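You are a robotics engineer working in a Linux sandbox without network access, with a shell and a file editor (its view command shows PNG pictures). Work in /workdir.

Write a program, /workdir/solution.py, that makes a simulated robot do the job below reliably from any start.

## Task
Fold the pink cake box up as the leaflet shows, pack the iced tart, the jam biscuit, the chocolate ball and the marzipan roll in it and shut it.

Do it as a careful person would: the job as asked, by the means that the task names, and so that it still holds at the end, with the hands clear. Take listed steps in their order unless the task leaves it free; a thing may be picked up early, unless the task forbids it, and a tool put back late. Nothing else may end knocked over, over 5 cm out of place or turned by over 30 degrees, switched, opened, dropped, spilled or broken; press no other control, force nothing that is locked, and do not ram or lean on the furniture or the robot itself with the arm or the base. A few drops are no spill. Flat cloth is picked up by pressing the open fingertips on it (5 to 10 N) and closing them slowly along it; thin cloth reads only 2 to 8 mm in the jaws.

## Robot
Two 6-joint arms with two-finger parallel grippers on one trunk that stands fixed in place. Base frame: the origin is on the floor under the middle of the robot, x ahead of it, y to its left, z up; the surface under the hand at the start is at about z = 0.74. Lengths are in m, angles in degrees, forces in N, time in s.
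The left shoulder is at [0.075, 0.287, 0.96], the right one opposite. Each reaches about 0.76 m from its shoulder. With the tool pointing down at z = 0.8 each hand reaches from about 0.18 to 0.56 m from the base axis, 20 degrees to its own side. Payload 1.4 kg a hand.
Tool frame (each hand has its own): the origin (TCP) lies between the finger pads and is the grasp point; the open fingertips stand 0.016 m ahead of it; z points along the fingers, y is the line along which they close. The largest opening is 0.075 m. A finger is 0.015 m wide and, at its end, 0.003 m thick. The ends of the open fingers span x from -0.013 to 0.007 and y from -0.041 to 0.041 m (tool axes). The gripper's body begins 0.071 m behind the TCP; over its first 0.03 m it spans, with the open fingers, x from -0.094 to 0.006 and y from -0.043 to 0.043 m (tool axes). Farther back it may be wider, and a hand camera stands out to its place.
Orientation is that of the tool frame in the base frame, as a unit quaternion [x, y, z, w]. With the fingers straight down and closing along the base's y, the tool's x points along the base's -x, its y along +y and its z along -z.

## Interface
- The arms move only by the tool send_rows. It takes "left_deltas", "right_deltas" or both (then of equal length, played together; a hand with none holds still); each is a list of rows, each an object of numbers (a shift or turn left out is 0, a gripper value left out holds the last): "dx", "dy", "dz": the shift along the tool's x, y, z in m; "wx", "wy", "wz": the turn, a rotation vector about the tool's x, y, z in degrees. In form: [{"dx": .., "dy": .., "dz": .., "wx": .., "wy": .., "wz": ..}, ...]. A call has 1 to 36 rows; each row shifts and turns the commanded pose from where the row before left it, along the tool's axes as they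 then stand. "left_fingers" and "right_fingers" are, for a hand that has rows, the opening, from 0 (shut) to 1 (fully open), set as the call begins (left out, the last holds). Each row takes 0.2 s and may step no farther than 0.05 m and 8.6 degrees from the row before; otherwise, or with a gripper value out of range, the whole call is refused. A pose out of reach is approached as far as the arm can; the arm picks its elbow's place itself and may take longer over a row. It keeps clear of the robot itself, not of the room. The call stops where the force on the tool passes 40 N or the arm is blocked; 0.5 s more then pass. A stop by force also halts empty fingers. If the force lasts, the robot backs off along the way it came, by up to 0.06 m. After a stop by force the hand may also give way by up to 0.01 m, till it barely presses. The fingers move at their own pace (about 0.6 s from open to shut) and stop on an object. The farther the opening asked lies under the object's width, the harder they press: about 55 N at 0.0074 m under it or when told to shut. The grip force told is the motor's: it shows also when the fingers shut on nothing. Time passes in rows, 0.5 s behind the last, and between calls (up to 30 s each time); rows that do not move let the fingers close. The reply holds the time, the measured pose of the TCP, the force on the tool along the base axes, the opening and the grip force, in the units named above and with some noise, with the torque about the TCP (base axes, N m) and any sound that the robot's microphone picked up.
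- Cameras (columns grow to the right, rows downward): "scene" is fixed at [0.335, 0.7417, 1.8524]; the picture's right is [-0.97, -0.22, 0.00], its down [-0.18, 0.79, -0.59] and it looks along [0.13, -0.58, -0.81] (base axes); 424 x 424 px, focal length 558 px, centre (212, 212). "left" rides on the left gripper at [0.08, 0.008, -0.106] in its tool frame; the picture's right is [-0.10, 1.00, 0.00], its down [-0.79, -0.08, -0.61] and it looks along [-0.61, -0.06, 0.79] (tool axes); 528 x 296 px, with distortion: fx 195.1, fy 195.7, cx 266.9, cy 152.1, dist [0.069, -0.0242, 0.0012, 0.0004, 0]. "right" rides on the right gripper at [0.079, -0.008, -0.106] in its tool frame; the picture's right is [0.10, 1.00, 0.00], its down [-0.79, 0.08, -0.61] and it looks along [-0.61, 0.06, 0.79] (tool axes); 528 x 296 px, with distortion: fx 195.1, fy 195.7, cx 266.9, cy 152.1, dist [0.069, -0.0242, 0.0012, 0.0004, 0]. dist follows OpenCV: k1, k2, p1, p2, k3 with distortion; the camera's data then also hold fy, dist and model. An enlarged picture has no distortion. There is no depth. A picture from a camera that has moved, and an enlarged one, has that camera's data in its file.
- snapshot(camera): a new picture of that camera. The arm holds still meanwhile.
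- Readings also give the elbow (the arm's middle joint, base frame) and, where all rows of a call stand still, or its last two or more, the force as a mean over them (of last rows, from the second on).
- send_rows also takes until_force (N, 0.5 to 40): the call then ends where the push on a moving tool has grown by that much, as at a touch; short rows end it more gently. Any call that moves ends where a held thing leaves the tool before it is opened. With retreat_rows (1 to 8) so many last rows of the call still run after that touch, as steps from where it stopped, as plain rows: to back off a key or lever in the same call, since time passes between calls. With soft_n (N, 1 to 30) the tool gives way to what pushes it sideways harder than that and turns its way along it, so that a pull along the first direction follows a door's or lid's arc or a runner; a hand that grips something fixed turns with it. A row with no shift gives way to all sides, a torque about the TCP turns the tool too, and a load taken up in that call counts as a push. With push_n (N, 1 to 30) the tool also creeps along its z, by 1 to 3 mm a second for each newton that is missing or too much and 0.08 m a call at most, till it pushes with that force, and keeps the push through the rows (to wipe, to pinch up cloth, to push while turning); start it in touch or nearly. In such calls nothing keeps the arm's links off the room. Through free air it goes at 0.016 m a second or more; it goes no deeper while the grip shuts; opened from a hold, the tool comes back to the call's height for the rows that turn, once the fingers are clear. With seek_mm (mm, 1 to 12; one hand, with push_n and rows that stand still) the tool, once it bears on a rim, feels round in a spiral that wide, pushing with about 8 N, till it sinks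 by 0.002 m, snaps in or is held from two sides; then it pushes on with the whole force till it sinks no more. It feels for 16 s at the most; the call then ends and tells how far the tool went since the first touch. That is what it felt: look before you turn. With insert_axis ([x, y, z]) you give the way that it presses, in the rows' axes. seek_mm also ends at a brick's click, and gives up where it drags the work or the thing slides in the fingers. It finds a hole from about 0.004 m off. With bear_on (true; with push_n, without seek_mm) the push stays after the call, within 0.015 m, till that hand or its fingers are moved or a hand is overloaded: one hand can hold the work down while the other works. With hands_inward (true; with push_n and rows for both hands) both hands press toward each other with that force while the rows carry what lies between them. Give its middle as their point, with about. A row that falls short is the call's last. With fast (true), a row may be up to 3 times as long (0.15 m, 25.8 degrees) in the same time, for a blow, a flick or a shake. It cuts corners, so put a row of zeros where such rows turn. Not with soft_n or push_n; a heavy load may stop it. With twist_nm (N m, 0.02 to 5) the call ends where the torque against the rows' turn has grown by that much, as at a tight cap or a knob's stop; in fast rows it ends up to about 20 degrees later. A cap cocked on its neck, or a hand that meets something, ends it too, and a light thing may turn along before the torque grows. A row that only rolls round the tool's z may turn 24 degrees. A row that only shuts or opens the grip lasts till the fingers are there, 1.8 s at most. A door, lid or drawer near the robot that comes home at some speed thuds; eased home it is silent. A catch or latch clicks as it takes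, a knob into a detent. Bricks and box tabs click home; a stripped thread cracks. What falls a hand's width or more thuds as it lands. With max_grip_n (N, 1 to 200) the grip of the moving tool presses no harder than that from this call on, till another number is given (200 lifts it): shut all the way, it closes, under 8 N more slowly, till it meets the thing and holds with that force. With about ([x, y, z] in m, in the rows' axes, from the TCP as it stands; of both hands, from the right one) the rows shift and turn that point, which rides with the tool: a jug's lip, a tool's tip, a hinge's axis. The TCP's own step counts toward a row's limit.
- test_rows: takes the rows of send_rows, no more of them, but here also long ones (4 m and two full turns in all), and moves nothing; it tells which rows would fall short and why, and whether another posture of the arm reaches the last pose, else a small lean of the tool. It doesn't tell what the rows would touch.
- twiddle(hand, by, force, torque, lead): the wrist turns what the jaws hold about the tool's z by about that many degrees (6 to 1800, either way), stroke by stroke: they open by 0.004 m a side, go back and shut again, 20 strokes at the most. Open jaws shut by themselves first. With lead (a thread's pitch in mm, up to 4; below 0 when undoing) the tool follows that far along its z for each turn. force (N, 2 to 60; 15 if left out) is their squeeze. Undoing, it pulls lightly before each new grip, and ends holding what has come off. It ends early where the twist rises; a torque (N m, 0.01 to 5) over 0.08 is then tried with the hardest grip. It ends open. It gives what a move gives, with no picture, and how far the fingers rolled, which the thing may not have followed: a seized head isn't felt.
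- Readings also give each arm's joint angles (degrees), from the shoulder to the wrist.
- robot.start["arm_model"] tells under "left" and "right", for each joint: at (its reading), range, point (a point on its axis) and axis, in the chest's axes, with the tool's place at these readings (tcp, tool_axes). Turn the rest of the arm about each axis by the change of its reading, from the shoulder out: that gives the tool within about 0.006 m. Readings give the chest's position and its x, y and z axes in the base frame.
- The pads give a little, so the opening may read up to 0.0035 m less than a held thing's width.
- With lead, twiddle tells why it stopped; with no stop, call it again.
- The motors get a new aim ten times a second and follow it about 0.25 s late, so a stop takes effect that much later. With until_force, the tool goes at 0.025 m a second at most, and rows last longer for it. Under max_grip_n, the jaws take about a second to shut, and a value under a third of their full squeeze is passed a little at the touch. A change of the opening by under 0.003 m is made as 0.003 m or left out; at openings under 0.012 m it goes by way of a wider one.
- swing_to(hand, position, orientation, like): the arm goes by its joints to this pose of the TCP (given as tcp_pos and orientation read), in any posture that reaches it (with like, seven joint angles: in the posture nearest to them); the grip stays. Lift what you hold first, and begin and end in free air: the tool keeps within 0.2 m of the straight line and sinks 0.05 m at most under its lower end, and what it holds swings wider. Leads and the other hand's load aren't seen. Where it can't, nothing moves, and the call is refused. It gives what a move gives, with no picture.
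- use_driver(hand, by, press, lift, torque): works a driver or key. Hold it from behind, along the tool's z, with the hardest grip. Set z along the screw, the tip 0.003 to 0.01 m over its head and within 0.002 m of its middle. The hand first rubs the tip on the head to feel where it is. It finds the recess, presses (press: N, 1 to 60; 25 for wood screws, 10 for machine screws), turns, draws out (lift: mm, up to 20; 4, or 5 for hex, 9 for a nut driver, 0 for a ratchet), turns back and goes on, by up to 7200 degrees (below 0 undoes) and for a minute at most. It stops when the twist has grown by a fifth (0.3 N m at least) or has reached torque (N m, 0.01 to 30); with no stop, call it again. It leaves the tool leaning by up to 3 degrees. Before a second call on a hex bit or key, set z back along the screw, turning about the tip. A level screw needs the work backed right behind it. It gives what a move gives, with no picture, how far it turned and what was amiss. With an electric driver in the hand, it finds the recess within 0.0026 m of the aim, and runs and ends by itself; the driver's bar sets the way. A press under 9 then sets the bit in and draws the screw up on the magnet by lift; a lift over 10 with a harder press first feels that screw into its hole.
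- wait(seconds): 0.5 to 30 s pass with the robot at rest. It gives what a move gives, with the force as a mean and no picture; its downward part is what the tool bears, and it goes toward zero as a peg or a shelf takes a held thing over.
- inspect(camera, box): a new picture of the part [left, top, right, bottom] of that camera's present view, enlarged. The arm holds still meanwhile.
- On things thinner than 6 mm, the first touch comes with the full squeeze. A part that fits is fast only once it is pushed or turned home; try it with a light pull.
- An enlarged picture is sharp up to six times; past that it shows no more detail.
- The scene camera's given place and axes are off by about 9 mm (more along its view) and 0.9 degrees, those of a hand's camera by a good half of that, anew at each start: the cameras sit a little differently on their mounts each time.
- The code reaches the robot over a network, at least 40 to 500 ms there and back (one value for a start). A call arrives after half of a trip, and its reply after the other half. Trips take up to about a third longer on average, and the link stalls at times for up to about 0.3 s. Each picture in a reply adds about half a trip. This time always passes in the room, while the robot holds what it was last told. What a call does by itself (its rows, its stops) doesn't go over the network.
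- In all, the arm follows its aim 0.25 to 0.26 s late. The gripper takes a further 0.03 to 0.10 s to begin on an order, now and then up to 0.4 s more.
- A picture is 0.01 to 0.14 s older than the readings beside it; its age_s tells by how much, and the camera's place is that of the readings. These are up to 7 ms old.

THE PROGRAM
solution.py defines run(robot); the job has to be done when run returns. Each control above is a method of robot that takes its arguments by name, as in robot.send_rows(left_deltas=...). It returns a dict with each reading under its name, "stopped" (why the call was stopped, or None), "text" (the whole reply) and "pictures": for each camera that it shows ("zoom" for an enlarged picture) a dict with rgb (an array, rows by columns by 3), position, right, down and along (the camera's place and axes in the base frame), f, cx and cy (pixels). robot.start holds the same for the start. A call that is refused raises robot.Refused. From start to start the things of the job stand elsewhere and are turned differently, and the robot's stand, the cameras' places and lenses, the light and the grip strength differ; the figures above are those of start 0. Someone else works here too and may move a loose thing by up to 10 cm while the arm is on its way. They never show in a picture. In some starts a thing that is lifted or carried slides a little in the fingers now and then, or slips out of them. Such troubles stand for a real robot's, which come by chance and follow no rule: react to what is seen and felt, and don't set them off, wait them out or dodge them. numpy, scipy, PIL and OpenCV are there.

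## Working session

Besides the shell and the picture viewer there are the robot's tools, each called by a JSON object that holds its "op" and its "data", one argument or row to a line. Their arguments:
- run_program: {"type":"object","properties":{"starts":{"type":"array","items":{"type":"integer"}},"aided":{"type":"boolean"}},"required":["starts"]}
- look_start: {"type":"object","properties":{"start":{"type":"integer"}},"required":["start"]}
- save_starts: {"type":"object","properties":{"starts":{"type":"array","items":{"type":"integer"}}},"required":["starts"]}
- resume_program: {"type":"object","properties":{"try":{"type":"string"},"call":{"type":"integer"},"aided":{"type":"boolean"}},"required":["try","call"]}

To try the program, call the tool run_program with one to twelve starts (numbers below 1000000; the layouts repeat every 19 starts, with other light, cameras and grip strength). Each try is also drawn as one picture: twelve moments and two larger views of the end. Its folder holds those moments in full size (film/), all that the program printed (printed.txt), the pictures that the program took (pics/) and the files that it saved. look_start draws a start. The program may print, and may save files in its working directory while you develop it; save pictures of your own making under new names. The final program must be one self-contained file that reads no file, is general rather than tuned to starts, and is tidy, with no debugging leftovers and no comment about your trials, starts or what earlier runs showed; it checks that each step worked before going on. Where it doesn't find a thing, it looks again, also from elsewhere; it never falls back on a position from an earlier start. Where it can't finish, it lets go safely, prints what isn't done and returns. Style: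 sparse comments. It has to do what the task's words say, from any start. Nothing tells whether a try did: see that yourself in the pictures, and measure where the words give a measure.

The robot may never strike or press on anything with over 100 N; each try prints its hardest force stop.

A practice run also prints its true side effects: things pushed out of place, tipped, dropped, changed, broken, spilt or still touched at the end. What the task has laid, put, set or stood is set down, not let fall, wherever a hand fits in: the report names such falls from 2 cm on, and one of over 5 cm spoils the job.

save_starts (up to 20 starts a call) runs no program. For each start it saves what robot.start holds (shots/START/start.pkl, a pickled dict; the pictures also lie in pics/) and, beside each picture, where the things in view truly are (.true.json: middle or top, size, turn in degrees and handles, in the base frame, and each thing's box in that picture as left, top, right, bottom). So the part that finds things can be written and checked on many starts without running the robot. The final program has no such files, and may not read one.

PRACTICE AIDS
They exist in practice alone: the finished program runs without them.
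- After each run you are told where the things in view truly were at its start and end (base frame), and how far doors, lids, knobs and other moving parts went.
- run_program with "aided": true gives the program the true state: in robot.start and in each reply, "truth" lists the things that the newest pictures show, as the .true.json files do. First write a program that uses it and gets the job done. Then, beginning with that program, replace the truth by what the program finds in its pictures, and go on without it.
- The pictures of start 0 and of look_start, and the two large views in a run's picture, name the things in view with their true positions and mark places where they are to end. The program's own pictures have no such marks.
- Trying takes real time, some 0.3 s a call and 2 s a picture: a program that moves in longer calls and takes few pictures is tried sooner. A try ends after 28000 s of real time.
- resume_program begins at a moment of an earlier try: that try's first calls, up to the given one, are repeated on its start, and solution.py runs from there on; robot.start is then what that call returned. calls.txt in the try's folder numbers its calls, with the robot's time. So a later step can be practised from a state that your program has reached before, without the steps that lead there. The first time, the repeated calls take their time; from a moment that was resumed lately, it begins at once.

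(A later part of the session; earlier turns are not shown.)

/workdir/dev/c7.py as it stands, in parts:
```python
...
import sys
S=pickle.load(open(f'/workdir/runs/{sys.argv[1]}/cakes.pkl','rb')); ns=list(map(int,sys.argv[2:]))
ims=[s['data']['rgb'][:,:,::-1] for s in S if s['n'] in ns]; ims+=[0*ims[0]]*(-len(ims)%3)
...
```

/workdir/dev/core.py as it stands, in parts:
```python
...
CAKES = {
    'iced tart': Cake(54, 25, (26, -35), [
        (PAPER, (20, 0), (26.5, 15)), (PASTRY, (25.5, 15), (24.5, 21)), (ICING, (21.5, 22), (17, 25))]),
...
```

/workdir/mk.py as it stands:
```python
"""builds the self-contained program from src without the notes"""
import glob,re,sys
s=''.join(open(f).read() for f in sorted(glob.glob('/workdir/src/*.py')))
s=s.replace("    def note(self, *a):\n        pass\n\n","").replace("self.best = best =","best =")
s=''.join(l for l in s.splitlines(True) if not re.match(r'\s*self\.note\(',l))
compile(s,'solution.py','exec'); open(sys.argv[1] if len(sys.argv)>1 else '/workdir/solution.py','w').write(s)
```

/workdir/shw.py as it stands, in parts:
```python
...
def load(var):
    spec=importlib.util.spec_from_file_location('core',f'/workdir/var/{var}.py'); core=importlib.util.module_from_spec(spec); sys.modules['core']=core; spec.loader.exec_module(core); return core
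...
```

View /workdir/m.png

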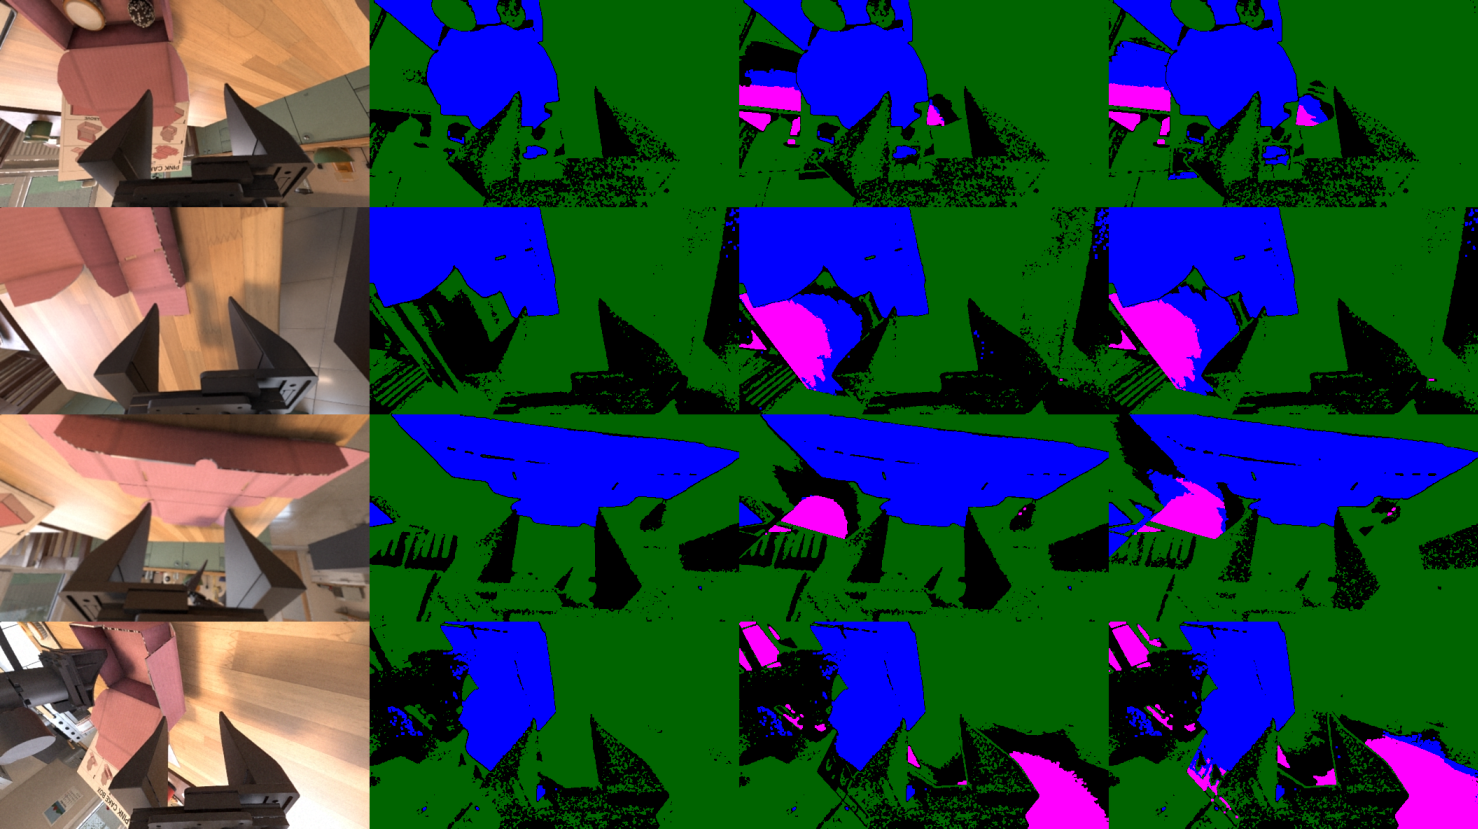

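```bash
cd /workdir && cat > cshow.py <<'E'
import sys,pickle
sys.path.insert(0,'dev')
from core import *
S=pickle.load(open(f'runs/{sys.argv[1]}/cakes.pkl','rb')); ns=[int(a) for a in sys.argv[2:]]
ims=[]
for s in S:
    if s['n'] in ns:
        im=np.ascontiguousarray(np.asarray(s['data']['rgb'])[:,64:464,::-1]); cv2.putText(im,f"{s['n']} {s['by']}",(3,290),0,0.5,(0,255,255),1); ims.append(im)
        print(s['n'],s['by'],np.round(s['pose'][0]),{k:[v[x] for x in v if x in('middle_m','at','middle','turn','turn_deg','up')] or v for k,v in s['truth'].items() if k==(sys.argv[0] and 'iced tart')})
while len(ims)%3: ims.append(ims[0]*0)
cv2.imwrite('m.png',np.vstack([np.hstack(ims[i:i+3]) for i in range(0,len(ims),3)]))
E
python3 cshow.py 119_start60036 393 398 401 406 408 410 415 422 427
```

```text
393 recheck [ 329. -172.  798.] {'iced tart': {'name': 'iced tart', 'centre': [0.341, -0.169, 0.756], 'size': [0.054, 0.054, 0.025], 'yaw': -36.0, 'tilt': 0, 'foot_top_z': [0.744, 0.769]}}
401 look [451.   5. 828.] {'iced tart': {'name': 'iced tart', 'centre': [0.454, 0.0, 0.834], 'size': [0.054, 0.054, 0.025], 'yaw': -86.0, 'tilt': 1, 'foot_top_z': [0.821, 0.847]}}
406 survey_cakes [ 484. -190.  915.] {'iced tart': {'name': 'iced tart', 'centre': [0.441, 0.054, 0.752], 'size': [0.054, 0.054, 0.025], 'yaw': 169.0, 'tilt': 180, 'foot_top_z': [0.74, 0.765]}}
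408 recheck [440.  49. 822.] {'iced tart': {'name': 'iced tart', 'centre': [0.441, 0.054, 0.752], 'size': [0.054, 0.054, 0.025], 'yaw': 169.0, 'tilt': 180, 'foot_top_z': [0.74, 0.765]}}
410 recheck [440.  36. 795.] {'iced tart': {'name': 'iced tart', 'centre': [0.441, 0.054, 0.752], 'size': [0.054, 0.054, 0.025], 'yaw': 169.0, 'tilt': 180, 'foot_top_z': [0.74, 0.765]}}
422 recheck [443.  53. 792.] {'iced tart': {'name': 'iced tart', 'centre': [0.444, 0.069, 0.752], 'size': [0.054, 0.054, 0.025], 'yaw': 172.0, 'tilt': 180, 'foot_top_z': [0.74, 0.765]}}
```

View /workdir/m.png

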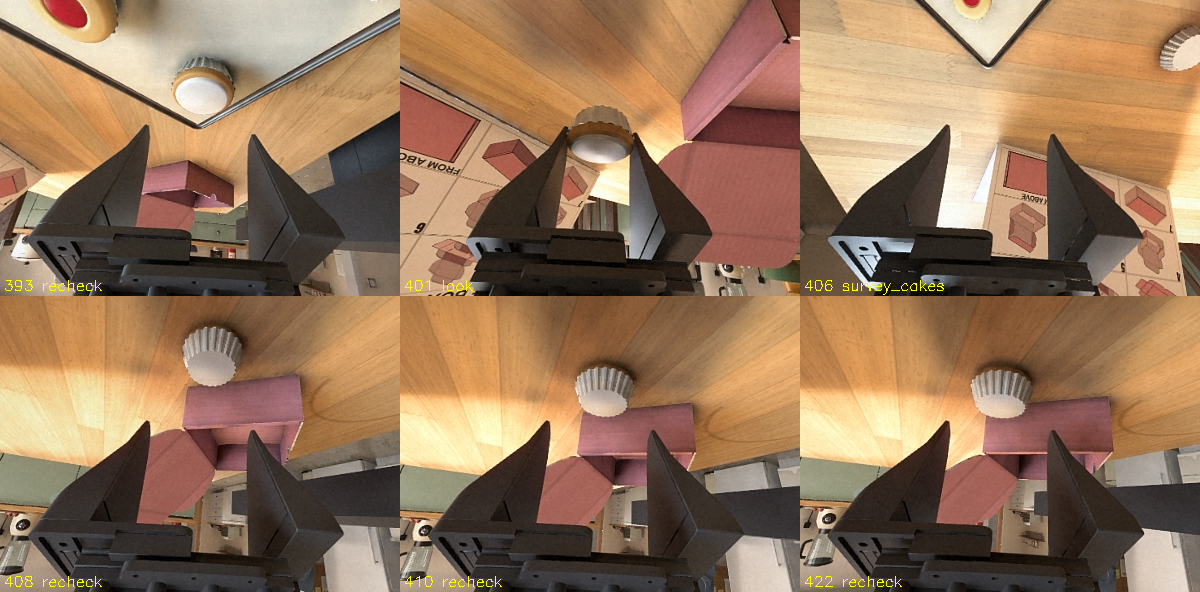

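```bash
cd /workdir && for d in runs/*/; do f=$d/log.txt; [ -f $f ] && grep -q " plan \[" $f && { n=$(grep -c " plan \[" $f); l=$(awk '/ plan \[/{p=1} /ck pack/{p=0} p&&/left the tool/{printf "%s ",$2}' $f); echo "$(basename $d) plans $n  $l"; }; done | awk '$3!=4 || NF>3' ; for d in runs/*/; do f=$d/log.txt; [ -f $f ] && grep -q " plan \[" $f && echo $d; done | wc -l;  for d in runs/113_*; do echo $d $(wc -l < $d/calls.txt); done
```

```text
065_start0 plans 8  
078_start13 plans 7  
078_start6 plans 7  
078_start9 plans 6  
084_start14 plans 7  
084_start3 plans 8  
085_start13 plans 5  
085_start16 plans 5  
085_start6 plans 5  
086_start3039 plans 5  
086_start5025 plans 5  
086_start8010 plans 6  445 
086_start9018 plans 6  461 
091_start25023 plans 5  
091_start4007 plans 5  401 
095_start30625 plans 11  
095_start31321 plans 6  
095_start32725 plans 5  
101_start3421 plans 4  458 
112_start40268 plans 4  453 
112_start40669 plans 7  
112_start40804 plans 4  470 
112_start41206 plans 5  468 
112_start41340 plans 5  
112_start41474 plans 5  
119_start60036 plans 24  402 414 
119_start60095 plans 4  463 
76
runs/113_start50004 515
runs/113_start50214 513
runs/113_start50424 478
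runs/113_start50617 496
runs/113_start50830 502
runs/113_start51040 30
runs/113_start51253 491
runs/113_start51470 488
runs/113_start51661 526
runs/113_start51872 516
runs/113_start52083 521
runs/113_start52295 500
```

```bash
cd /workdir && for r in 086_start8010 086_start9018 091_start4007 101_start3421 112_start40268 112_start40804 112_start41206 119_start60095; do echo "== $r"; awk '/ plan \[/{p=1} /ck pack/{p=0} p' runs/$r/log.txt | grep -v "look#" | grep -B3 -A3 "left the tool" | cut -d'|' -f1 | cut -c1-130; done 2>/dev/null | head -90
```

```text
== 086_start8010
442 932s before [-3.5 -0.6 -4.7] 
443 937s offset 4.3 -0.2 -3.7 
444 937s grip [5.2 0.  1.7] r [ -63.3 -363.5    7.7] f [-0.3  0.2  0.5] w35 
  # 445 ['stopped in row 3 (right hand): the held thing left the tool; the commanded pose is now the measured one'] 'stopped in ro
448 946s chocolate ball plan [12. 24. 10. 38.] 
450 951s saw 0.80 [-3.   0.7  0. ] None 
452 953s saw 0.79 [-1.5  0.7  0. ] None 
== 086_start9018
457 772s before [-2.6 -0.6 -4.3] 
458 776s offset 4.2 3.2 -6.3 
459 776s grip [6.  0.  4.5] r [ -55.5 -300.2   10.3] f [-0.3  0.1 -0.5] w20 
  # 461 ['stopped in row 7 (right hand): the held thing left the tool; the commanded pose is now the measured one'] 'stopped in ro
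465 788s marzipan roll plan [ 12.  20.  56. 128.] 
467 796s saw 0.65 [4.5 7.5 0. ] 51.5 
469 798s saw 0.63 [ 2.2 -0.8  0. ] 53.5 
== 091_start4007
395 810s before [-1.5 -2.3 -4.8] 
396 814s offset 2.9 3.3 -6.6 
397 814s grip [5.4 0.  4.9] r [-237.3 -258.7   10.6] f [ 0.4  0.1 -2.4] w34 
  # 401 ['stopped in row 7 (right hand): the held thing left the tool; the commanded pose is now the measured one'] 'stopped in ro
405 832s chocolate ball plan [12. 24. 20. 39.] 
407 836s saw 0.71 [-1.5  2.3  0. ] None 
409 838s saw 0.68 [0.  0.8 0. ] None 
== 101_start3421
454 690s saw 0.73 [0.7 3.  0. ] 88.5 
456 694s touch -6.0 
457 696s before [-6.4 -4.9 -7. ] 
  # 458 ['stopped in row 5 (right hand): the held thing left the tool; the commanded pose is now the measured one'] 'stopped in ro
458 700s offset 6.5 6.5 -7.3 
459 700s grip [6.3 0.1 5.4] 4.8 N r [ -26.9 -256.1   11.3] f [ 0.6 -0.  -2.2] w20 
469 711s down r [-23.8 -43.7  -0.1] f [ 0.1  0.2 -0.3] w20 
== 112_start40268
449 890s saw 0.87 [0.7 0.7 0. ] 8.5 
451 894s touch -2.1 
452 896s before [-2.3 -0.5 -3.1] 
  # 453 ['stopped in row 4 (right hand): the held thing left the tool; the commanded pose is now the measured one'] 'stopped in ro
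453 899s offset 2.1 0.4 -4.0 
454 899s grip [1.5 0.  4.2] 5.5 N r [-337.2 -299.3    8. ] f [-0.1  0.1 -0. ] w20.6/6 
464 916s down r [-24.  -35.8   2.2] f [ 0.5  0.  -1.2] w20.6/6 
== 112_start40804
466 763s saw 0.74 [-0.8  3.   0. ] 108.0 
468 768s touch -5.3 
469 769s before [-2.8 -0.3 -6. ] 
  # 470 ['stopped in row 6 (right hand): the held thing left the tool; the commanded pose is now the measured one'] 'stopped in ro
470 773s offset 1.4 -4.3 -8.0 
471 773s grip [ 4.  -0.1  7. ] 6.3 N r [-153.5 -330.3   12. ] f [ 0.4 -0.6 -2.6] w20.5/6 
482 791s down r [-22.1 -34.2   2.2] f [ 0.4  0.3 -1.2] w20.5/6 
== 112_start41206
464 954s saw 0.83 [1.5 0.  0. ] 105.0 
466 960s touch -3.5 
467 963s before [-2.1  0.5 -6.8] 
  # 468 ['stopped in row 6 (right hand): the held thing left the tool; the commanded pose is now the measured one'] 'stopped in ro
468 966s offset 0.7 2.7 -8.2 
469 966s grip [2.9 0.1 7.7] 2.4 N r [ -75.2 -328.3   12.2] f [ 0.4  0.3 -2. ] w21.3/2 
479 982s down r [-26.6 -36.2   3.4] f [ 0.4  0.2 -1.3] w21.4/3 
== 119_start60095
459 724s before [-0.8 -2.1 -5.2] 
460 728s offset 2.7 3.5 -6.2 
461 728s grip [5.3 0.1 4.2] 2.7 N r [-237.6 -264.7   10.2] f [-0.2  0.3 -0.5] w36.3/3 
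  # 463 ['stopped in row 15 (right hand): the held thing left the tool; the commanded pose is now the measured one'] 'stopped in r
471 742s down r [27.  45.9  5.2] f [ 0.2  0.2 -1.2] w32.8/6 
475 746s saw 0.61 [9.  9.8 0. ] None 
475 746s marzipan roll plan [ 12.  20.  62. 128.] 
```

```bash
cd /workdir && for r in 112_start40669 112_start41340 112_start41474; do echo "== $r"; awk '/ plan \[/{p=1} /ck pack/{p=0} p' runs/$r/log.txt | grep -v "look#" | grep "plan\|grip\|down" | cut -d'|' -f1 | cut -c1-120; done
```

```text
== 112_start40669
373 650s iced tart plan [-10.  44. 130.  18.] 
382 671s grip [19.2  0.  16.6] 0.3 N r [-276.1 -127.6   29.3] f [ 0.  -0.3  0.4] w43.7/0 
387 683s iced tart plan [ -5. -20.  50. -30.] 
396 700s grip [0.4 0.  6.5] 2.5 N r [-270.9 -125.4   10. ] f [-0.6  0.2 -1.3] w46.6/2 
402 709s down r [-270.1 -193.5    2.5] f [ 0.1  0.4 -0.3] w46.6/2 
406 714s iced tart plan [ 6. 24. 70. 38.] 
415 732s grip [6.  0.  3.6] 2.0 N r [-259.7 -196.5    9.8] f [ 0.5  0.1 -2.3] w47.3/2 
425 745s down r [ 26.7 -33.3   2.1] f [-0.5 -0.2 -0.1] w47.3/2 
429 750s jam biscuit plan [13. 20. 70. 48.] 
438 768s grip [6.2 0.  5. ] 2.3 N r [-186.3 -190.9   10.9] f [ 0.3  0.1 -2.6] w41.7/2 
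448 781s down r [-21.8  29.9   4. ] f [ 0.1  0.3 -1.1] w41.7/3 
452 786s chocolate ball plan [ -0. -20.  50. -30.] 
461 804s grip [-0.6  0.   4.3] 4.0 N r [-343.3 -227.6    8.2] f [-0.1 -0.3  0.2] w34.8/4 
467 814s down r [-198.8 -185.2    1.8] f [-0.2 -0.6  0.7] w34.8/3 
471 819s chocolate ball plan [12. 32. 90. 48.] 
480 837s grip [6.8 0.  4.5] 2.5 N r [-193.5 -191.1   11.4] f [ 0.7  0.4 -2.4] w36.4/2 
490 850s down r [27.6 46.6  2.6] f [-0.5 -0.1 -0.2] w36.4/3 
494 856s marzipan roll plan [ 12.  20.  97. 128.] 
503 873s grip [4.  0.  4.7] 5.5 N r [-258.5 -288.6    9.8] f [ 0.3 -0.  -2.6] w21.1/6 
513 888s down r [-24.5 -34.6   3. ] f [ 0.   0.1 -0.8] w21.2/5 
== 112_start41340
411 699s iced tart plan [12. 28. 90. 38.] 
420 722s grip [4.2 0.  4.4] 2.0 N r [-187.5 -241.7    9.9] f [ 0.5  0.5 -1.3] w47.5/2 
430 734s down r [ 26.  -33.9   0.8] f [ 0.   0.1 -0.4] w47.5/2 
434 739s jam biscuit plan [ 13.  20. -40.  48.] 
443 756s grip [ 4.8 -0.1  5.4] 2.5 N r [-165.8 -339.    10.7] f [-0.  -0.4 -1.6] w41.4/2 
453 770s down r [-22.2  30.    2.2] f [ 0.2  0.1 -0.8] w41.3/2 
457 775s chocolate ball plan [11. 32. 90. 49.] 
466 792s grip [2.6 0.  3.6] 4.4 N r [-316.4 -275.4    8.4] f [ 0.1  0.1 -0.5] w34.2/4 
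476 806s down r [25.2 46.6  1.1] f [ 0.3  0.  -0.6] w34.2/4 
480 812s marzipan roll plan [ 12.  20.  57. 129.] 
484 819s marzipan roll plan [ 12.  20.  60. 129.] 
493 837s grip [6.1 0.  5.1] 2.7 N r [-236.  -317.3   10.9] f [ 0.8 -0.1 -3.1] w22.7/3 
503 850s down r [-25.5 -36.5   0.8] f [ 0.1  0.4 -0.4] w22.7/3 
== 112_start41474
414 644s iced tart plan [12. 28. 20. 38.] 
423 672s grip [ 5.1 -0.   3.6] 0.1 N r [ -49.8 -384.4    9.6] f [ 0.2 -0.5 -0.8] w42.2/0 
426 677s iced tart plan [12. 28.  0. 38.] 
435 696s grip [ 7.8 -0.1  6.2] 2.3 N r [  -7.8 -403.3   13.1] f [ 0.  -0.4 -1.1] w46.6/2 
445 708s down r [ 25.9 -34.6   0.8] f [ 0.4  0.1 -0.7] w46.6/2 
449 712s jam biscuit plan [13. 20. 20. 48.] 
458 729s grip [ 6.9 -0.   7. ] 2.5 N r [  -7.9 -290.7   13. ] f [ 0.6 -0.3 -2.2] w41.1/2 
468 740s down r [-21.6  30.    2.3] f [ 0.3  0.2 -1.1] w41.1/3 
472 744s chocolate ball plan [12. 32. 10. 48.] 
481 763s grip [ 5.6 -0.   4. ] 2.7 N r [  48.1 -439.9   10.3] f [-0.3 -0.1 -0.1] w36.6/3 
491 775s down r [26.  46.9  1. ] f [ 0.6 -0.1 -0.7] w36.6/2 
495 780s marzipan roll plan [  8.  32.  15. 128.] 
504 799s grip [ 3.7 -0.   3.6] 2.7 N r [  93.4 -351.4    9.1] f [ 0.2 -0.2 -0.3] w22.6/3 
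514 812s down r [-24.  -36.6   0.4] f [ 0.3  0.6 -0.7] w22.6/4 
```

```bash
cd /workdir && python3 mk.py && cp solution.py bak/solution_120.py
```

```text
(no output)
```

{"op": "run_program", "data": {
  "starts": [70001,70135,70269,70403,70537,70671,70805,70939,71073,71207,71341,71475]
}}

```text
start 70001: the program ran to its end; ended at 1148 s after 493 calls; force stops 0; side effects: none; picture: runs/120_start70001/film.png
truly, at the start (base frame, m): pink cake box middle [0.488, 0.182, 0.741], turned -62.0 degrees; iced tart middle [0.53, -0.366, 0.756], turned 103.0 degrees; pink cake box inside top [0.492, 0.184, 0.742], turned -62.0 degrees; jam biscuit middle [0.509, -0.273, 0.756], turned 103.0 degrees; chocolate ball middle [0.647, -0.34, 0.759], turned 103.0 degrees; marzipan roll middle [0.626, -0.246, 0.756], turned 109.0 degrees; pink cake box front wall middle [0.414, 0.142, 0.741], turned to 0.0 degrees (shut 90.0, open 0.0); pink cake box right front ear middle [0.47, 0.042, 0.741], turned to -0.0 degrees (shut 90.0, open 0.0); pink cake box left front ear middle [0.361, 0.243, 0.741], turned to -0.0 degrees (shut 90.0, open 0.0); pink cake box right outer wall middle [0.544, 0.079, 0.741], turned to -0.0 degrees (shut 90.0, open 0.0); pink cake box right wall top middle [0.557, 0.054, 0.741], turned to 0.0 degrees (shut 90.0, open 0.0); pink cake box left outer wall middle [0.433, 0.285, 0.741], turned to -0.0 degrees (shut 90.0, open 0.0); pink cake box right inner wall middle [0.571, 0.029, 0.741], turned to 0.0 degrees (shut 90.0, open 0.0); pink cake box left wall top middle [0.419, 0.31, 0.741], turned to 0.0 degrees (shut 90.0, open 0.0); pink cake box left inner wall middle [0.406, 0.334, 0.741], turned to 0.0 degrees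 (shut 90.0, open 0.0); pink cake box back wall middle [0.563, 0.222, 0.741], turned to -0.0 degrees (shut 90.0, open 0.0)
truly, at the end (base frame, m): pink cake box left wall top middle [0.359, 0.225, 0.793], turned to 89.0 degrees (shut 90.0, open 0.0); pink cake box left outer wall middle [0.358, 0.227, 0.767], turned to 89.5 degrees (shut 90.0, open 0.0); pink cake box left lid wing middle [0.361, 0.219, 0.771], turned to 88.8 degrees (shut 90.0, open 0.0); cake sheet middle [0.579, -0.307, 0.744], turned 103.0 degrees; pink cake box lid middle [0.401, 0.147, 0.791], turned to 90.7 degrees (shut 90.0, open 0.0); pink cake box tuck flap middle [0.354, 0.121, 0.766], turned to 95.4 degrees (shut 90.0, open 0.0); pink cake box front wall middle [0.35, 0.119, 0.767], turned to 89.1 degrees (shut 90.0, open 0.0); pink cake box right wall top middle [0.443, 0.069, 0.793], turned to 87.8 degrees (shut 90.0, open 0.0); pink cake box right outer wall middle [0.444, 0.067, 0.767], turned to 89.5 degrees (shut 90.0, open 0.0); pink cake box right lid wing middle [0.439, 0.074, 0.771], turned to 90.9 degrees (shut 90.0, open 0.0); pink cake box right inner wall middle [0.442, 0.071, 0.768], turned to 91.4 degrees (shut 90.0, open 0.0)
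truly, parts that move: pink cake box front wall turns from 90 (shut) to 0 (open) degrees: 0 at the start, 0 to 145.3 on the way, 89.1 at the end; pink cake box right front ear turns from 90 (shut) to 0 (open) degrees: -0 at the start, -9.4 to 145.7 on the way, 89.5 at the end; pink cake box left front ear turns from 90 (shut) to 0 (open) degrees: -0 at the start, -9.4 to 149.4 on the way, 89.5 at the end; pink cake box right outer wall turns from 90 (shut) to 0 (open) degrees: -0 at the start, -0 to 90.5 on the way, 89.5 at the end; pink cake box right wall top turns from 90 (shut) to 0 (open) degrees: 0 at the start, -0.6 to 100.6 on the way, 87.8 at the end; pink cake box left outer wall turns from 90 (shut) to 0 (open) degrees: -0 at the start, -0.1 to 90.5 on the way, 89.5 at the end; pink cake box right inner wall turns from 90 (shut) to 0 (open) degrees: 0 at the start, -0.5 to 108.6 on the way, 91.4 at the end; pink cake box left wall top turns from 90 (shut) to 0 (open) degrees: 0 at the start, 0 to 103.2 on the way, 89 at the end

start 70135: the program ran to its end; ended at 1009 s after 514 calls; force stops 1, the hardest at 40 N; side effects: none; picture: runs/120_start70135/film.png
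truly, at the start (base frame, m): pink cake box middle [0.306, 0.212, 0.741], turned -71.0 degrees; iced tart middle [0.419, -0.12, 0.756], turned -98.0 degrees; pink cake box inside top [0.309, 0.214, 0.742], turned -71.0 degrees; jam biscuit middle [0.405, -0.215, 0.756], turned -98.0 degrees; chocolate ball middle [0.3, -0.103, 0.759], turned -98.0 degrees; marzipan roll middle [0.286, -0.198, 0.756], turned -92.0 degrees; cake sheet middle [0.352, -0.159, 0.744], turned -98.0 degrees; pink cake box right outer wall middle [0.344, 0.102, 0.741], turned to -0.0 degrees (shut 90.0, open 0.0); pink cake box right inner wall middle [0.362, 0.049, 0.741], turned to 0.0 degrees (shut 90.0, open 0.0); pink cake box front wall middle [0.226, 0.185, 0.741], turned to 0.0 degrees (shut 90.0, open 0.0); pink cake box right front ear middle [0.265, 0.077, 0.741], turned to -0.0 degrees (shut 90.0, open 0.0); pink cake box right wall top middle [0.353, 0.075, 0.741], turned to 0.0 degrees (shut 90.0, open 0.0); pink cake box back wall middle [0.386, 0.24, 0.741], turned to -0.0 degrees (shut 90.0, open 0.0); pink cake box right back ear middle [0.421, 0.132, 0.741], turned to 0.0 degrees (shut 90.0, open 0.0); pink cake box left outer wall middle [0.267, 0.323, 0.741], turned to -0.0 degrees (shut 90.0, open 0.0); pink cake box left front ear middle [0.19, 0.293, 0.741], turned to -0.0 degrees (shut 90.0, open 0.0)
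truly, at the end (base frame, m): cake sheet middle [0.353, -0.159, 0.744], turned -98.0 degrees; pink cake box left wall top middle [0.385, 0.211, 0.793], turned to 89.6 degrees (shut 90.0, open 0.0); pink cake box left outer wall middle [0.384, 0.213, 0.767], turned to 89.5 degrees (shut 90.0, open 0.0); pink cake box lid middle [0.426, 0.132, 0.791], turned to 90.6 degrees (shut 90.0, open 0.0); pink cake box tuck flap middle [0.377, 0.106, 0.766], turned to 92.8 degrees (shut 90.0, open 0.0); pink cake box front wall middle [0.374, 0.105, 0.767], turned to 89.1 degrees (shut 90.0, open 0.0); pink cake box right wall top middle [0.467, 0.053, 0.793], turned to 89.8 degrees (shut 90.0, open 0.0); pink cake box right outer wall middle [0.468, 0.051, 0.767], turned to 89.5 degrees (shut 90.0, open 0.0); pink cake box right lid wing middle [0.463, 0.057, 0.772], turned to 88.8 degrees (shut 90.0, open 0.0); pink cake box right inner wall middle [0.466, 0.056, 0.767], turned to 89.4 degrees (shut 90.0, open 0.0)
truly, parts that move: pink cake box right outer wall turns from 90 (shut) to 0 (open) degrees: -0 at the start, -0.1 to 90.5 on the way, 89.5 at the end; pink cake box right inner wall turns from 90 (shut) to 0 (open) degrees: 0 at the start, -0.2 to 109.1 on the way, 89.4 at the end; pink cake box front wall turns from 90 (shut) to 0 (open) degrees: 0 at the start, 0 to 144.5 on the way, 89.1 at the end; pink cake box right front ear turns from 90 (shut) to 0 (open) degrees: -0 at the start, -7.8 to 154.6 on the way, 89.5 at the end; pink cake box right wall top turns from 90 (shut) to 0 (open) degrees: 0 at the start, -0.3 to 103 on the way, 89.8 at the end; pink cake box back wall turns from 90 (shut) to 0 (open) degrees: -0 at the start, -0.2 to 141.9 on the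 way, 91.5 at the end; pink cake box right back ear turns from 90 (shut) to 0 (open) degrees: 0 at the start, -8.8 to 148.2 on the way, 89.5 at the end; pink cake box left outer wall turns from 90 (shut) to 0 (open) degrees: -0 at the start, -0 to 90.5 on the way, 89.5 at the end

start 70269: the program ran to its end; ended at 992 s after 496 calls; force stops 0; side effects: none; picture: runs/120_start70269/film.png
truly, at the start (base frame, m): pink cake box middle [0.316, 0.155, 0.741], turned -111.0 degrees; iced tart middle [0.373, -0.206, 0.756], turned -88.0 degrees; pink cake box inside top [0.32, 0.153, 0.742], turned -111.0 degrees; jam biscuit middle [0.376, -0.302, 0.756], turned -88.0 degrees; chocolate ball middle [0.253, -0.209, 0.759], turned -88.0 degrees; marzipan roll middle [0.256, -0.305, 0.756], turned -82.0 degrees; pink cake box right outer wall middle [0.273, 0.046, 0.741], turned to -0.0 degrees (shut 90.0, open 0.0); pink cake box right wall top middle [0.263, 0.019, 0.741], turned to 0.0 degrees (shut 90.0, open 0.0); pink cake box right inner wall middle [0.253, -0.007, 0.741], turned to 0.0 degrees (shut 90.0, open 0.0); pink cake box right back ear middle [0.351, 0.018, 0.741], turned to 0.0 degrees (shut 90.0, open 0.0); pink cake box right front ear middle [0.197, 0.079, 0.741], turned to -0.0 degrees (shut 90.0, open 0.0); cake sheet middle [0.314, -0.255, 0.744], turned -88.0 degrees; pink cake box back wall middle [0.395, 0.124, 0.741], turned to -0.0 degrees (shut 90.0, open 0.0); pink cake box front wall middle [0.238, 0.185, 0.741], turned to 0.0 degrees (shut 90.0, open 0.0); pink cake box right lid wing middle [0.437, -0.003, 0.741], turned to 0.0 degrees (shut 90.0, open 0.0); pink cake box lid middle [0.472, 0.093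, 0.741], turned to -0.0 degrees (shut 90.0, open 0.0)
truly, at the end (base frame, m): cake sheet middle [0.314, -0.255, 0.744], turned -88.0 degrees; pink cake box left wall top middle [0.394, 0.207, 0.793], turned to 89.2 degrees (shut 90.0, open 0.0); pink cake box left outer wall middle [0.393, 0.209, 0.767], turned to 89.5 degrees (shut 90.0, open 0.0); pink cake box left lid wing middle [0.395, 0.201, 0.772], turned to 88.8 degrees (shut 90.0, open 0.0); pink cake box lid middle [0.436, 0.128, 0.791], turned to 90.6 degrees (shut 90.0, open 0.0); pink cake box tuck flap middle [0.387, 0.102, 0.766], turned to 91.5 degrees (shut 90.0, open 0.0); pink cake box front wall middle [0.384, 0.1, 0.767], turned to 89.0 degrees (shut 90.0, open 0.0); pink cake box right wall top middle [0.478, 0.05, 0.793], turned to 88.0 degrees (shut 90.0, open 0.0); pink cake box right outer wall middle [0.479, 0.048, 0.767], turned to 89.5 degrees (shut 90.0, open 0.0); pink cake box right lid wing middle [0.473, 0.056, 0.772], turned to 92.0 degrees (shut 90.0, open 0.0); pink cake box right inner wall middle [0.477, 0.053, 0.768], turned to 91.2 degrees (shut 90.0, open 0.0)
truly, parts that move: pink cake box right outer wall turns from 90 (shut) to 0 (open) degrees: -0 at the start, -0 to 90.5 on the way, 89.5 at the end; pink cake box right wall top turns from 90 (shut) to 0 (open) degrees: 0 at the start, 0 to 101 on the way, 88 at the end; pink cake box right inner wall turns from 90 (shut) to 0 (open) degrees: 0 at the start, 0 to 106.6 on the way, 91.2 at the end; pink cake box right back ear turns from 90 (shut) to 0 (open) degrees: 0 at the start, -8.2 to 149.1 on the way, 89.5 at the end; pink cake box right front ear turns from 90 (shut) to 0 (open) degrees: -0 at the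 start, -9.8 to 153.3 on the way, 89.5 at the end; pink cake box back wall turns from 90 (shut) to 0 (open) degrees: -0 at the start, -0.1 to 141.6 on the way, 91.5 at the end; pink cake box front wall turns from 90 (shut) to 0 (open) degrees: 0 at the start, 0 to 145.5 on the way, 89 at the end; pink cake box right lid wing turns from 90 (shut) to 0 (open) degrees: 0 at the start, 0 to 156.3 on the way, 92 at the end

start 70403: the program ran to its end; ended at 937 s after 471 calls; force stops 1, the hardest at 40 N; side effects: none; picture: runs/120_start70403/film.png
truly, at the start (base frame, m): pink cake box middle [0.335, 0.27, 0.741], turned -84.0 degrees; iced tart middle [0.466, -0.228, 0.756], turned -125.0 degrees; pink cake box inside top [0.339, 0.27, 0.742], turned -84.0 degrees; jam biscuit middle [0.41, -0.306, 0.756], turned -125.0 degrees; chocolate ball middle [0.368, -0.158, 0.759], turned -125.0 degrees; marzipan roll middle [0.312, -0.237, 0.756], turned -119.0 degrees; pink cake box right wall top middle [0.352, 0.125, 0.741], turned to 0.0 degrees (shut 90.0, open 0.0); pink cake box right outer wall middle [0.348, 0.153, 0.741], turned to -0.0 degrees (shut 90.0, open 0.0); pink cake box right front ear middle [0.266, 0.147, 0.741], turned to -0.0 degrees (shut 90.0, open 0.0); pink cake box right inner wall middle [0.355, 0.098, 0.741], turned to 0.0 degrees (shut 90.0, open 0.0); cake sheet middle [0.389, -0.232, 0.744], turned -125.0 degrees; pink cake box right back ear middle [0.431, 0.166, 0.741], turned to 0.0 degrees (shut 90.0, open 0.0); pink cake box front wall middle [0.252, 0.26, 0.741], turned to 0.0 degrees (shut 90.0, open 0.0); pink cake box back wall middle [0.419, 0.279, 0.741], turned to -0.0 degrees (shut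 90.0, open 0.0); pink cake box right lid wing middle [0.516, 0.188, 0.741], turned to 0.0 degrees (shut 90.0, open 0.0); pink cake box lid middle [0.502, 0.288, 0.741], turned to 0.0 degrees (shut 90.0, open 0.0)
truly, at the end (base frame, m): cake sheet middle [0.389, -0.232, 0.744], turned -125.0 degrees; pink cake box left wall top middle [0.383, 0.209, 0.793], turned to 89.9 degrees (shut 90.0, open 0.0); pink cake box left outer wall middle [0.382, 0.212, 0.767], turned to 89.5 degrees (shut 90.0, open 0.0); pink cake box left inner wall middle [0.384, 0.207, 0.767], turned to 89.3 degrees (shut 90.0, open 0.0); pink cake box lid middle [0.419, 0.128, 0.791], turned to 90.7 degrees (shut 90.0, open 0.0); pink cake box tuck flap middle [0.37, 0.106, 0.766], turned to 95.3 degrees (shut 90.0, open 0.0); pink cake box front wall middle [0.366, 0.104, 0.767], turned to 89.1 degrees (shut 90.0, open 0.0); pink cake box right wall top middle [0.455, 0.047, 0.793], turned to 87.3 degrees (shut 90.0, open 0.0); pink cake box right outer wall middle [0.456, 0.045, 0.767], turned to 89.5 degrees (shut 90.0, open 0.0); pink cake box right lid wing middle [0.451, 0.052, 0.771], turned to 89.0 degrees (shut 90.0, open 0.0); pink cake box right inner wall middle [0.454, 0.05, 0.768], turned to 91.9 degrees (shut 90.0, open 0.0)
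truly, parts that move: pink cake box right wall top turns from 90 (shut) to 0 (open) degrees: 0 at the start, -0.1 to 100.6 on the way, 87.3 at the end; pink cake box right outer wall turns from 90 (shut) to 0 (open) degrees: -0 at the start, -0 to 90.4 on the way, 89.5 at the end; pink cake box right front ear turns from 90 (shut) to 0 (open) degrees: -0 at the start, -9.7 to 149.4 on the way, 89.5 at the end; pink cake box right inner wall turns from 90 (shut) to 0 (open) degrees: 0 at the start, 0 to 105.1 on the way, 91.9 at the end; pink cake box right back ear turns from 90 (shut) to 0 (open) degrees: 0 at the start, -0.8 to 146.9 on the way, 89.5 at the end; pink cake box front wall turns from 90 (shut) to 0 (open) degrees: 0 at the start, 0 to 145.5 on the way, 89.1 at the end; pink cake box back wall turns from 90 (shut) to 0 (open) degrees: -0 at the start, -0.2 to 137.4 on the way, 91.5 at the end; pink cake box right lid wing turns from 90 (shut) to 0 (open) degrees: 0 at the start, 0 to 151.4 on the way, 89 at the end

start 70537: the program ran to its end; ended at 925 s after 496 calls; force stops 0; side effects: cakebox tart broken; picture: runs/120_start70537/film.png
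truly, at the start (base frame, m): pink cake box middle [0.344, 0.248, 0.741], turned -80.0 degrees; iced tart middle [0.216, -0.127, 0.756], turned 2.0 degrees; pink cake box inside top [0.348, 0.248, 0.742], turned -80.0 degrees; jam biscuit middle [0.312, -0.123, 0.756], turned 2.0 degrees; chocolate ball middle [0.221, -0.247, 0.759], turned 2.0 degrees; marzipan roll middle [0.317, -0.243, 0.756], turned 8.0 degrees; cake sheet middle [0.266, -0.185, 0.744], turned 2.0 degrees; pink cake box right front ear middle [0.281, 0.121, 0.741], turned to -0.0 degrees (shut 90.0, open 0.0); pink cake box right outer wall middle [0.363, 0.132, 0.741], turned to -0.0 degrees (shut 90.0, open 0.0); pink cake box right wall top middle [0.368, 0.104, 0.741], turned to 0.0 degrees (shut 90.0, open 0.0); pink cake box right inner wall middle [0.373, 0.077, 0.741], turned to 0.0 degrees (shut 90.0, open 0.0); pink cake box front wall middle [0.261, 0.234, 0.741], turned to 0.0 degrees (shut 90.0, open 0.0); pink cake box right back ear middle [0.445, 0.149, 0.741], turned to 0.0 degrees (shut 90.0, open 0.0); pink cake box back wall middle [0.427, 0.262, 0.741], turned to -0.0 degrees (shut 90.0, open 0.0); pink cake box right lid wing middle [0.529, 0.176, 0.741], turned to 0.0 degrees (shut 90.0, open 0.0); pink cake box left front ear middle [0.243, 0.346, 0.741], turned to -0.0 degrees (shut 90.0, open 0.0)
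truly, at the end (base frame, m): cake sheet middle [0.267, -0.185, 0.744], turned 2.0 degrees; pink cake box left wall top middle [0.391, 0.225, 0.793], turned to 89.6 degrees (shut 90.0, open 0.0); pink cake box left outer wall middle [0.39, 0.227, 0.767], turned to 89.5 degrees (shut 90.0, open 0.0); pink cake box lid middle [0.436, 0.148, 0.791], turned to 90.6 degrees (shut 90.0, open 0.0); pink cake box tuck flap middle [0.388, 0.12, 0.766], turned to 91.9 degrees (shut 90.0, open 0.0); pink cake box front wall middle [0.385, 0.118, 0.767], turned to 89.0 degrees (shut 90.0, open 0.0)
truly, parts that move: pink cake box right front ear turns from 90 (shut) to 0 (open) degrees: -0 at the start, -9.9 to 149.6 on the way, 89.5 at the end; pink cake box right outer wall turns from 90 (shut) to 0 (open) degrees: -0 at the start, -0 to 90.4 on the way, 89.5 at the end; pink cake box right wall top turns from 90 (shut) to 0 (open) degrees: 0 at the start, -0.3 to 100.5 on the way, 88.6 at the end; pink cake box right inner wall turns from 90 (shut) to 0 (open) degrees: 0 at the start, -0.2 to 113 on the way, 90.6 at the end; pink cake box front wall turns from 90 (shut) to 0 (open) degrees: 0 at the start, 0 to 145.6 on the way, 89 at the end; pink cake box right back ear turns from 90 (shut) to 0 (open) degrees: 0 at the start, -3.4 to 147.7 on the way, 89.5 at the end; pink cake box back wall turns from 90 (shut) to 0 (open) degrees: -0 at the start, -0.2 to 139.1 on the way, 91.5 at the end; pink cake box right lid wing turns from 90 (shut) to 0 (open) degrees: 0 at the start, 0 to 140.7 on the way, 88.8 at the end

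start 70671: the program ran to its end; ended at 1331 s after 603 calls; force stops 1, the hardest at 40 N; side effects: cakebox roll broken; picture: runs/120_start70671/film.png
truly, at the start (base frame, m): pink cake box middle [0.304, 0.107, 0.741], turned -93.0 degrees; iced tart middle [0.414, -0.267, 0.756], turned 144.0 degrees; pink cake box inside top [0.308, 0.107, 0.742], turned -93.0 degrees; jam biscuit middle [0.336, -0.211, 0.756], turned 144.0 degrees; chocolate ball middle [0.484, -0.17, 0.759], turned 144.0 degrees; marzipan roll middle [0.406, -0.114, 0.756], turned 150.0 degrees; cake sheet middle [0.41, -0.191, 0.744], turned 144.0 degrees; pink cake box right inner wall middle [0.296, -0.066, 0.741], turned to 0.0 degrees (shut 90.0, open 0.0); pink cake box front wall middle [0.22, 0.112, 0.741], turned to 0.0 degrees (shut 90.0, open 0.0); pink cake box right front ear middle [0.216, -0.002, 0.741], turned to -0.0 degrees (shut 90.0, open 0.0); pink cake box right outer wall middle [0.298, -0.009, 0.741], turned to -0.0 degrees (shut 90.0, open 0.0); pink cake box right wall top middle [0.297, -0.038, 0.741], turned to 0.0 degrees (shut 90.0, open 0.0); pink cake box right back ear middle [0.381, -0.01, 0.741], turned to 0.0 degrees (shut 90.0, open 0.0); pink cake box back wall middle [0.388, 0.103, 0.741], turned to -0.0 degrees (shut 90.0, open 0.0); pink cake box left front ear middle [0.227, 0.225, 0.741], turned to -0.0 degrees (shut 90.0, open 0.0); pink cake box left outer wall middle [0.31, 0.224, 0.741], turned to -0.0 degrees (shut 90.0, open 0.0)
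truly, at the end (base frame, m): cake sheet middle [0.41, -0.19, 0.744], turned 144.0 degrees; pink cake box left wall top middle [0.371, 0.233, 0.793], turned to 89.7 degrees (shut 90.0, open 0.0); pink cake box left outer wall middle [0.37, 0.234, 0.767], turned to 89.5 degrees (shut 90.0, open 0.0); pink cake box left lid wing middle [0.373, 0.227, 0.772], turned to 88.8 degrees (shut 90.0, open 0.0); pink cake box lid middle [0.421, 0.159, 0.791], turned to 90.6 degrees (shut 90.0, open 0.0); pink cake box back wall middle [0.469, 0.192, 0.767], turned to 91.5 degrees (shut 90.0, open 0.0); pink cake box tuck flap middle [0.375, 0.128, 0.766], turned to 91.5 degrees (shut 90.0, open 0.0); pink cake box front wall middle [0.373, 0.126, 0.767], turned to 89.0 degrees (shut 90.0, open 0.0)
truly, parts that move: pink cake box right inner wall turns from 90 (shut) to 0 (open) degrees: 0 at the start, 0 to 103 on the way, 88.9 at the end; pink cake box front wall turns from 90 (shut) to 0 (open) degrees: 0 at the start, 0 to 146.4 on the way, 89 at the end; pink cake box right front ear turns from 90 (shut) to 0 (open) degrees: -0 at the start, -11.6 to 148.6 on the way, 89.5 at the end; pink cake box right outer wall turns from 90 (shut) to 0 (open) degrees: -0 at the start, -0 to 90.4 on the way, 89.5 at the end; pink cake box right wall top turns from 90 (shut) to 0 (open) degrees: 0 at the start, 0 to 100.7 on the way, 90.3 at the end; pink cake box right back ear turns from 90 (shut) to 0 (open) degrees: 0 at the start, -11.9 to 149.4 on the way, 89.5 at the end; pink cake box back wall turns from 90 (shut) to 0 (open) degrees: -0 at the start, -0.3 to 143.4 on the way, 91.5 at the end; pink cake box left front ear turns from 90 (shut) to 0 (open) degrees: -0 at the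 start, -11.6 to 150.7 on the way, 89.5 at the end
Once more, as the marzipan roll does not get into the box.

start 70805: the program ran to its end; ended at 966 s after 501 calls; force stops 0; side effects: none; picture: runs/120_start70805/film.png
truly, at the start (base frame, m): pink cake box middle [0.336, 0.183, 0.741], turned -122.0 degrees; iced tart middle [0.547, -0.304, 0.756], turned -168.0 degrees; pink cake box inside top [0.339, 0.181, 0.742], turned -122.0 degrees; jam biscuit middle [0.453, -0.323, 0.756], turned -168.0 degrees; chocolate ball middle [0.522, -0.186, 0.759], turned -168.0 degrees; marzipan roll middle [0.428, -0.206, 0.756], turned -162.0 degrees; pink cake box right outer wall middle [0.274, 0.084, 0.741], turned to -0.0 degrees (shut 90.0, open 0.0); pink cake box right wall top middle [0.259, 0.06, 0.741], turned to 0.0 degrees (shut 90.0, open 0.0); pink cake box right back ear middle [0.346, 0.042, 0.741], turned to 0.0 degrees (shut 90.0, open 0.0); pink cake box right inner wall middle [0.244, 0.036, 0.741], turned to 0.0 degrees (shut 90.0, open 0.0); pink cake box back wall middle [0.407, 0.138, 0.741], turned to -0.0 degrees (shut 90.0, open 0.0); pink cake box front wall middle [0.264, 0.228, 0.741], turned to 0.0 degrees (shut 90.0, open 0.0); pink cake box right lid wing middle [0.426, 0.007, 0.741], turned to 0.0 degrees (shut 90.0, open 0.0); pink cake box lid middle [0.478, 0.094, 0.741], turned to -0.0 degrees (shut 90.0, open 0.0); pink cake box left outer wall middle [0.398, 0.282, 0.741], turned to -0.0 degrees (shut 90.0, open 0.0); pink cake box left back ear middle [0.466, 0.236, 0.741], turned to 0.0 degrees (shut 90.0, open 0.0)
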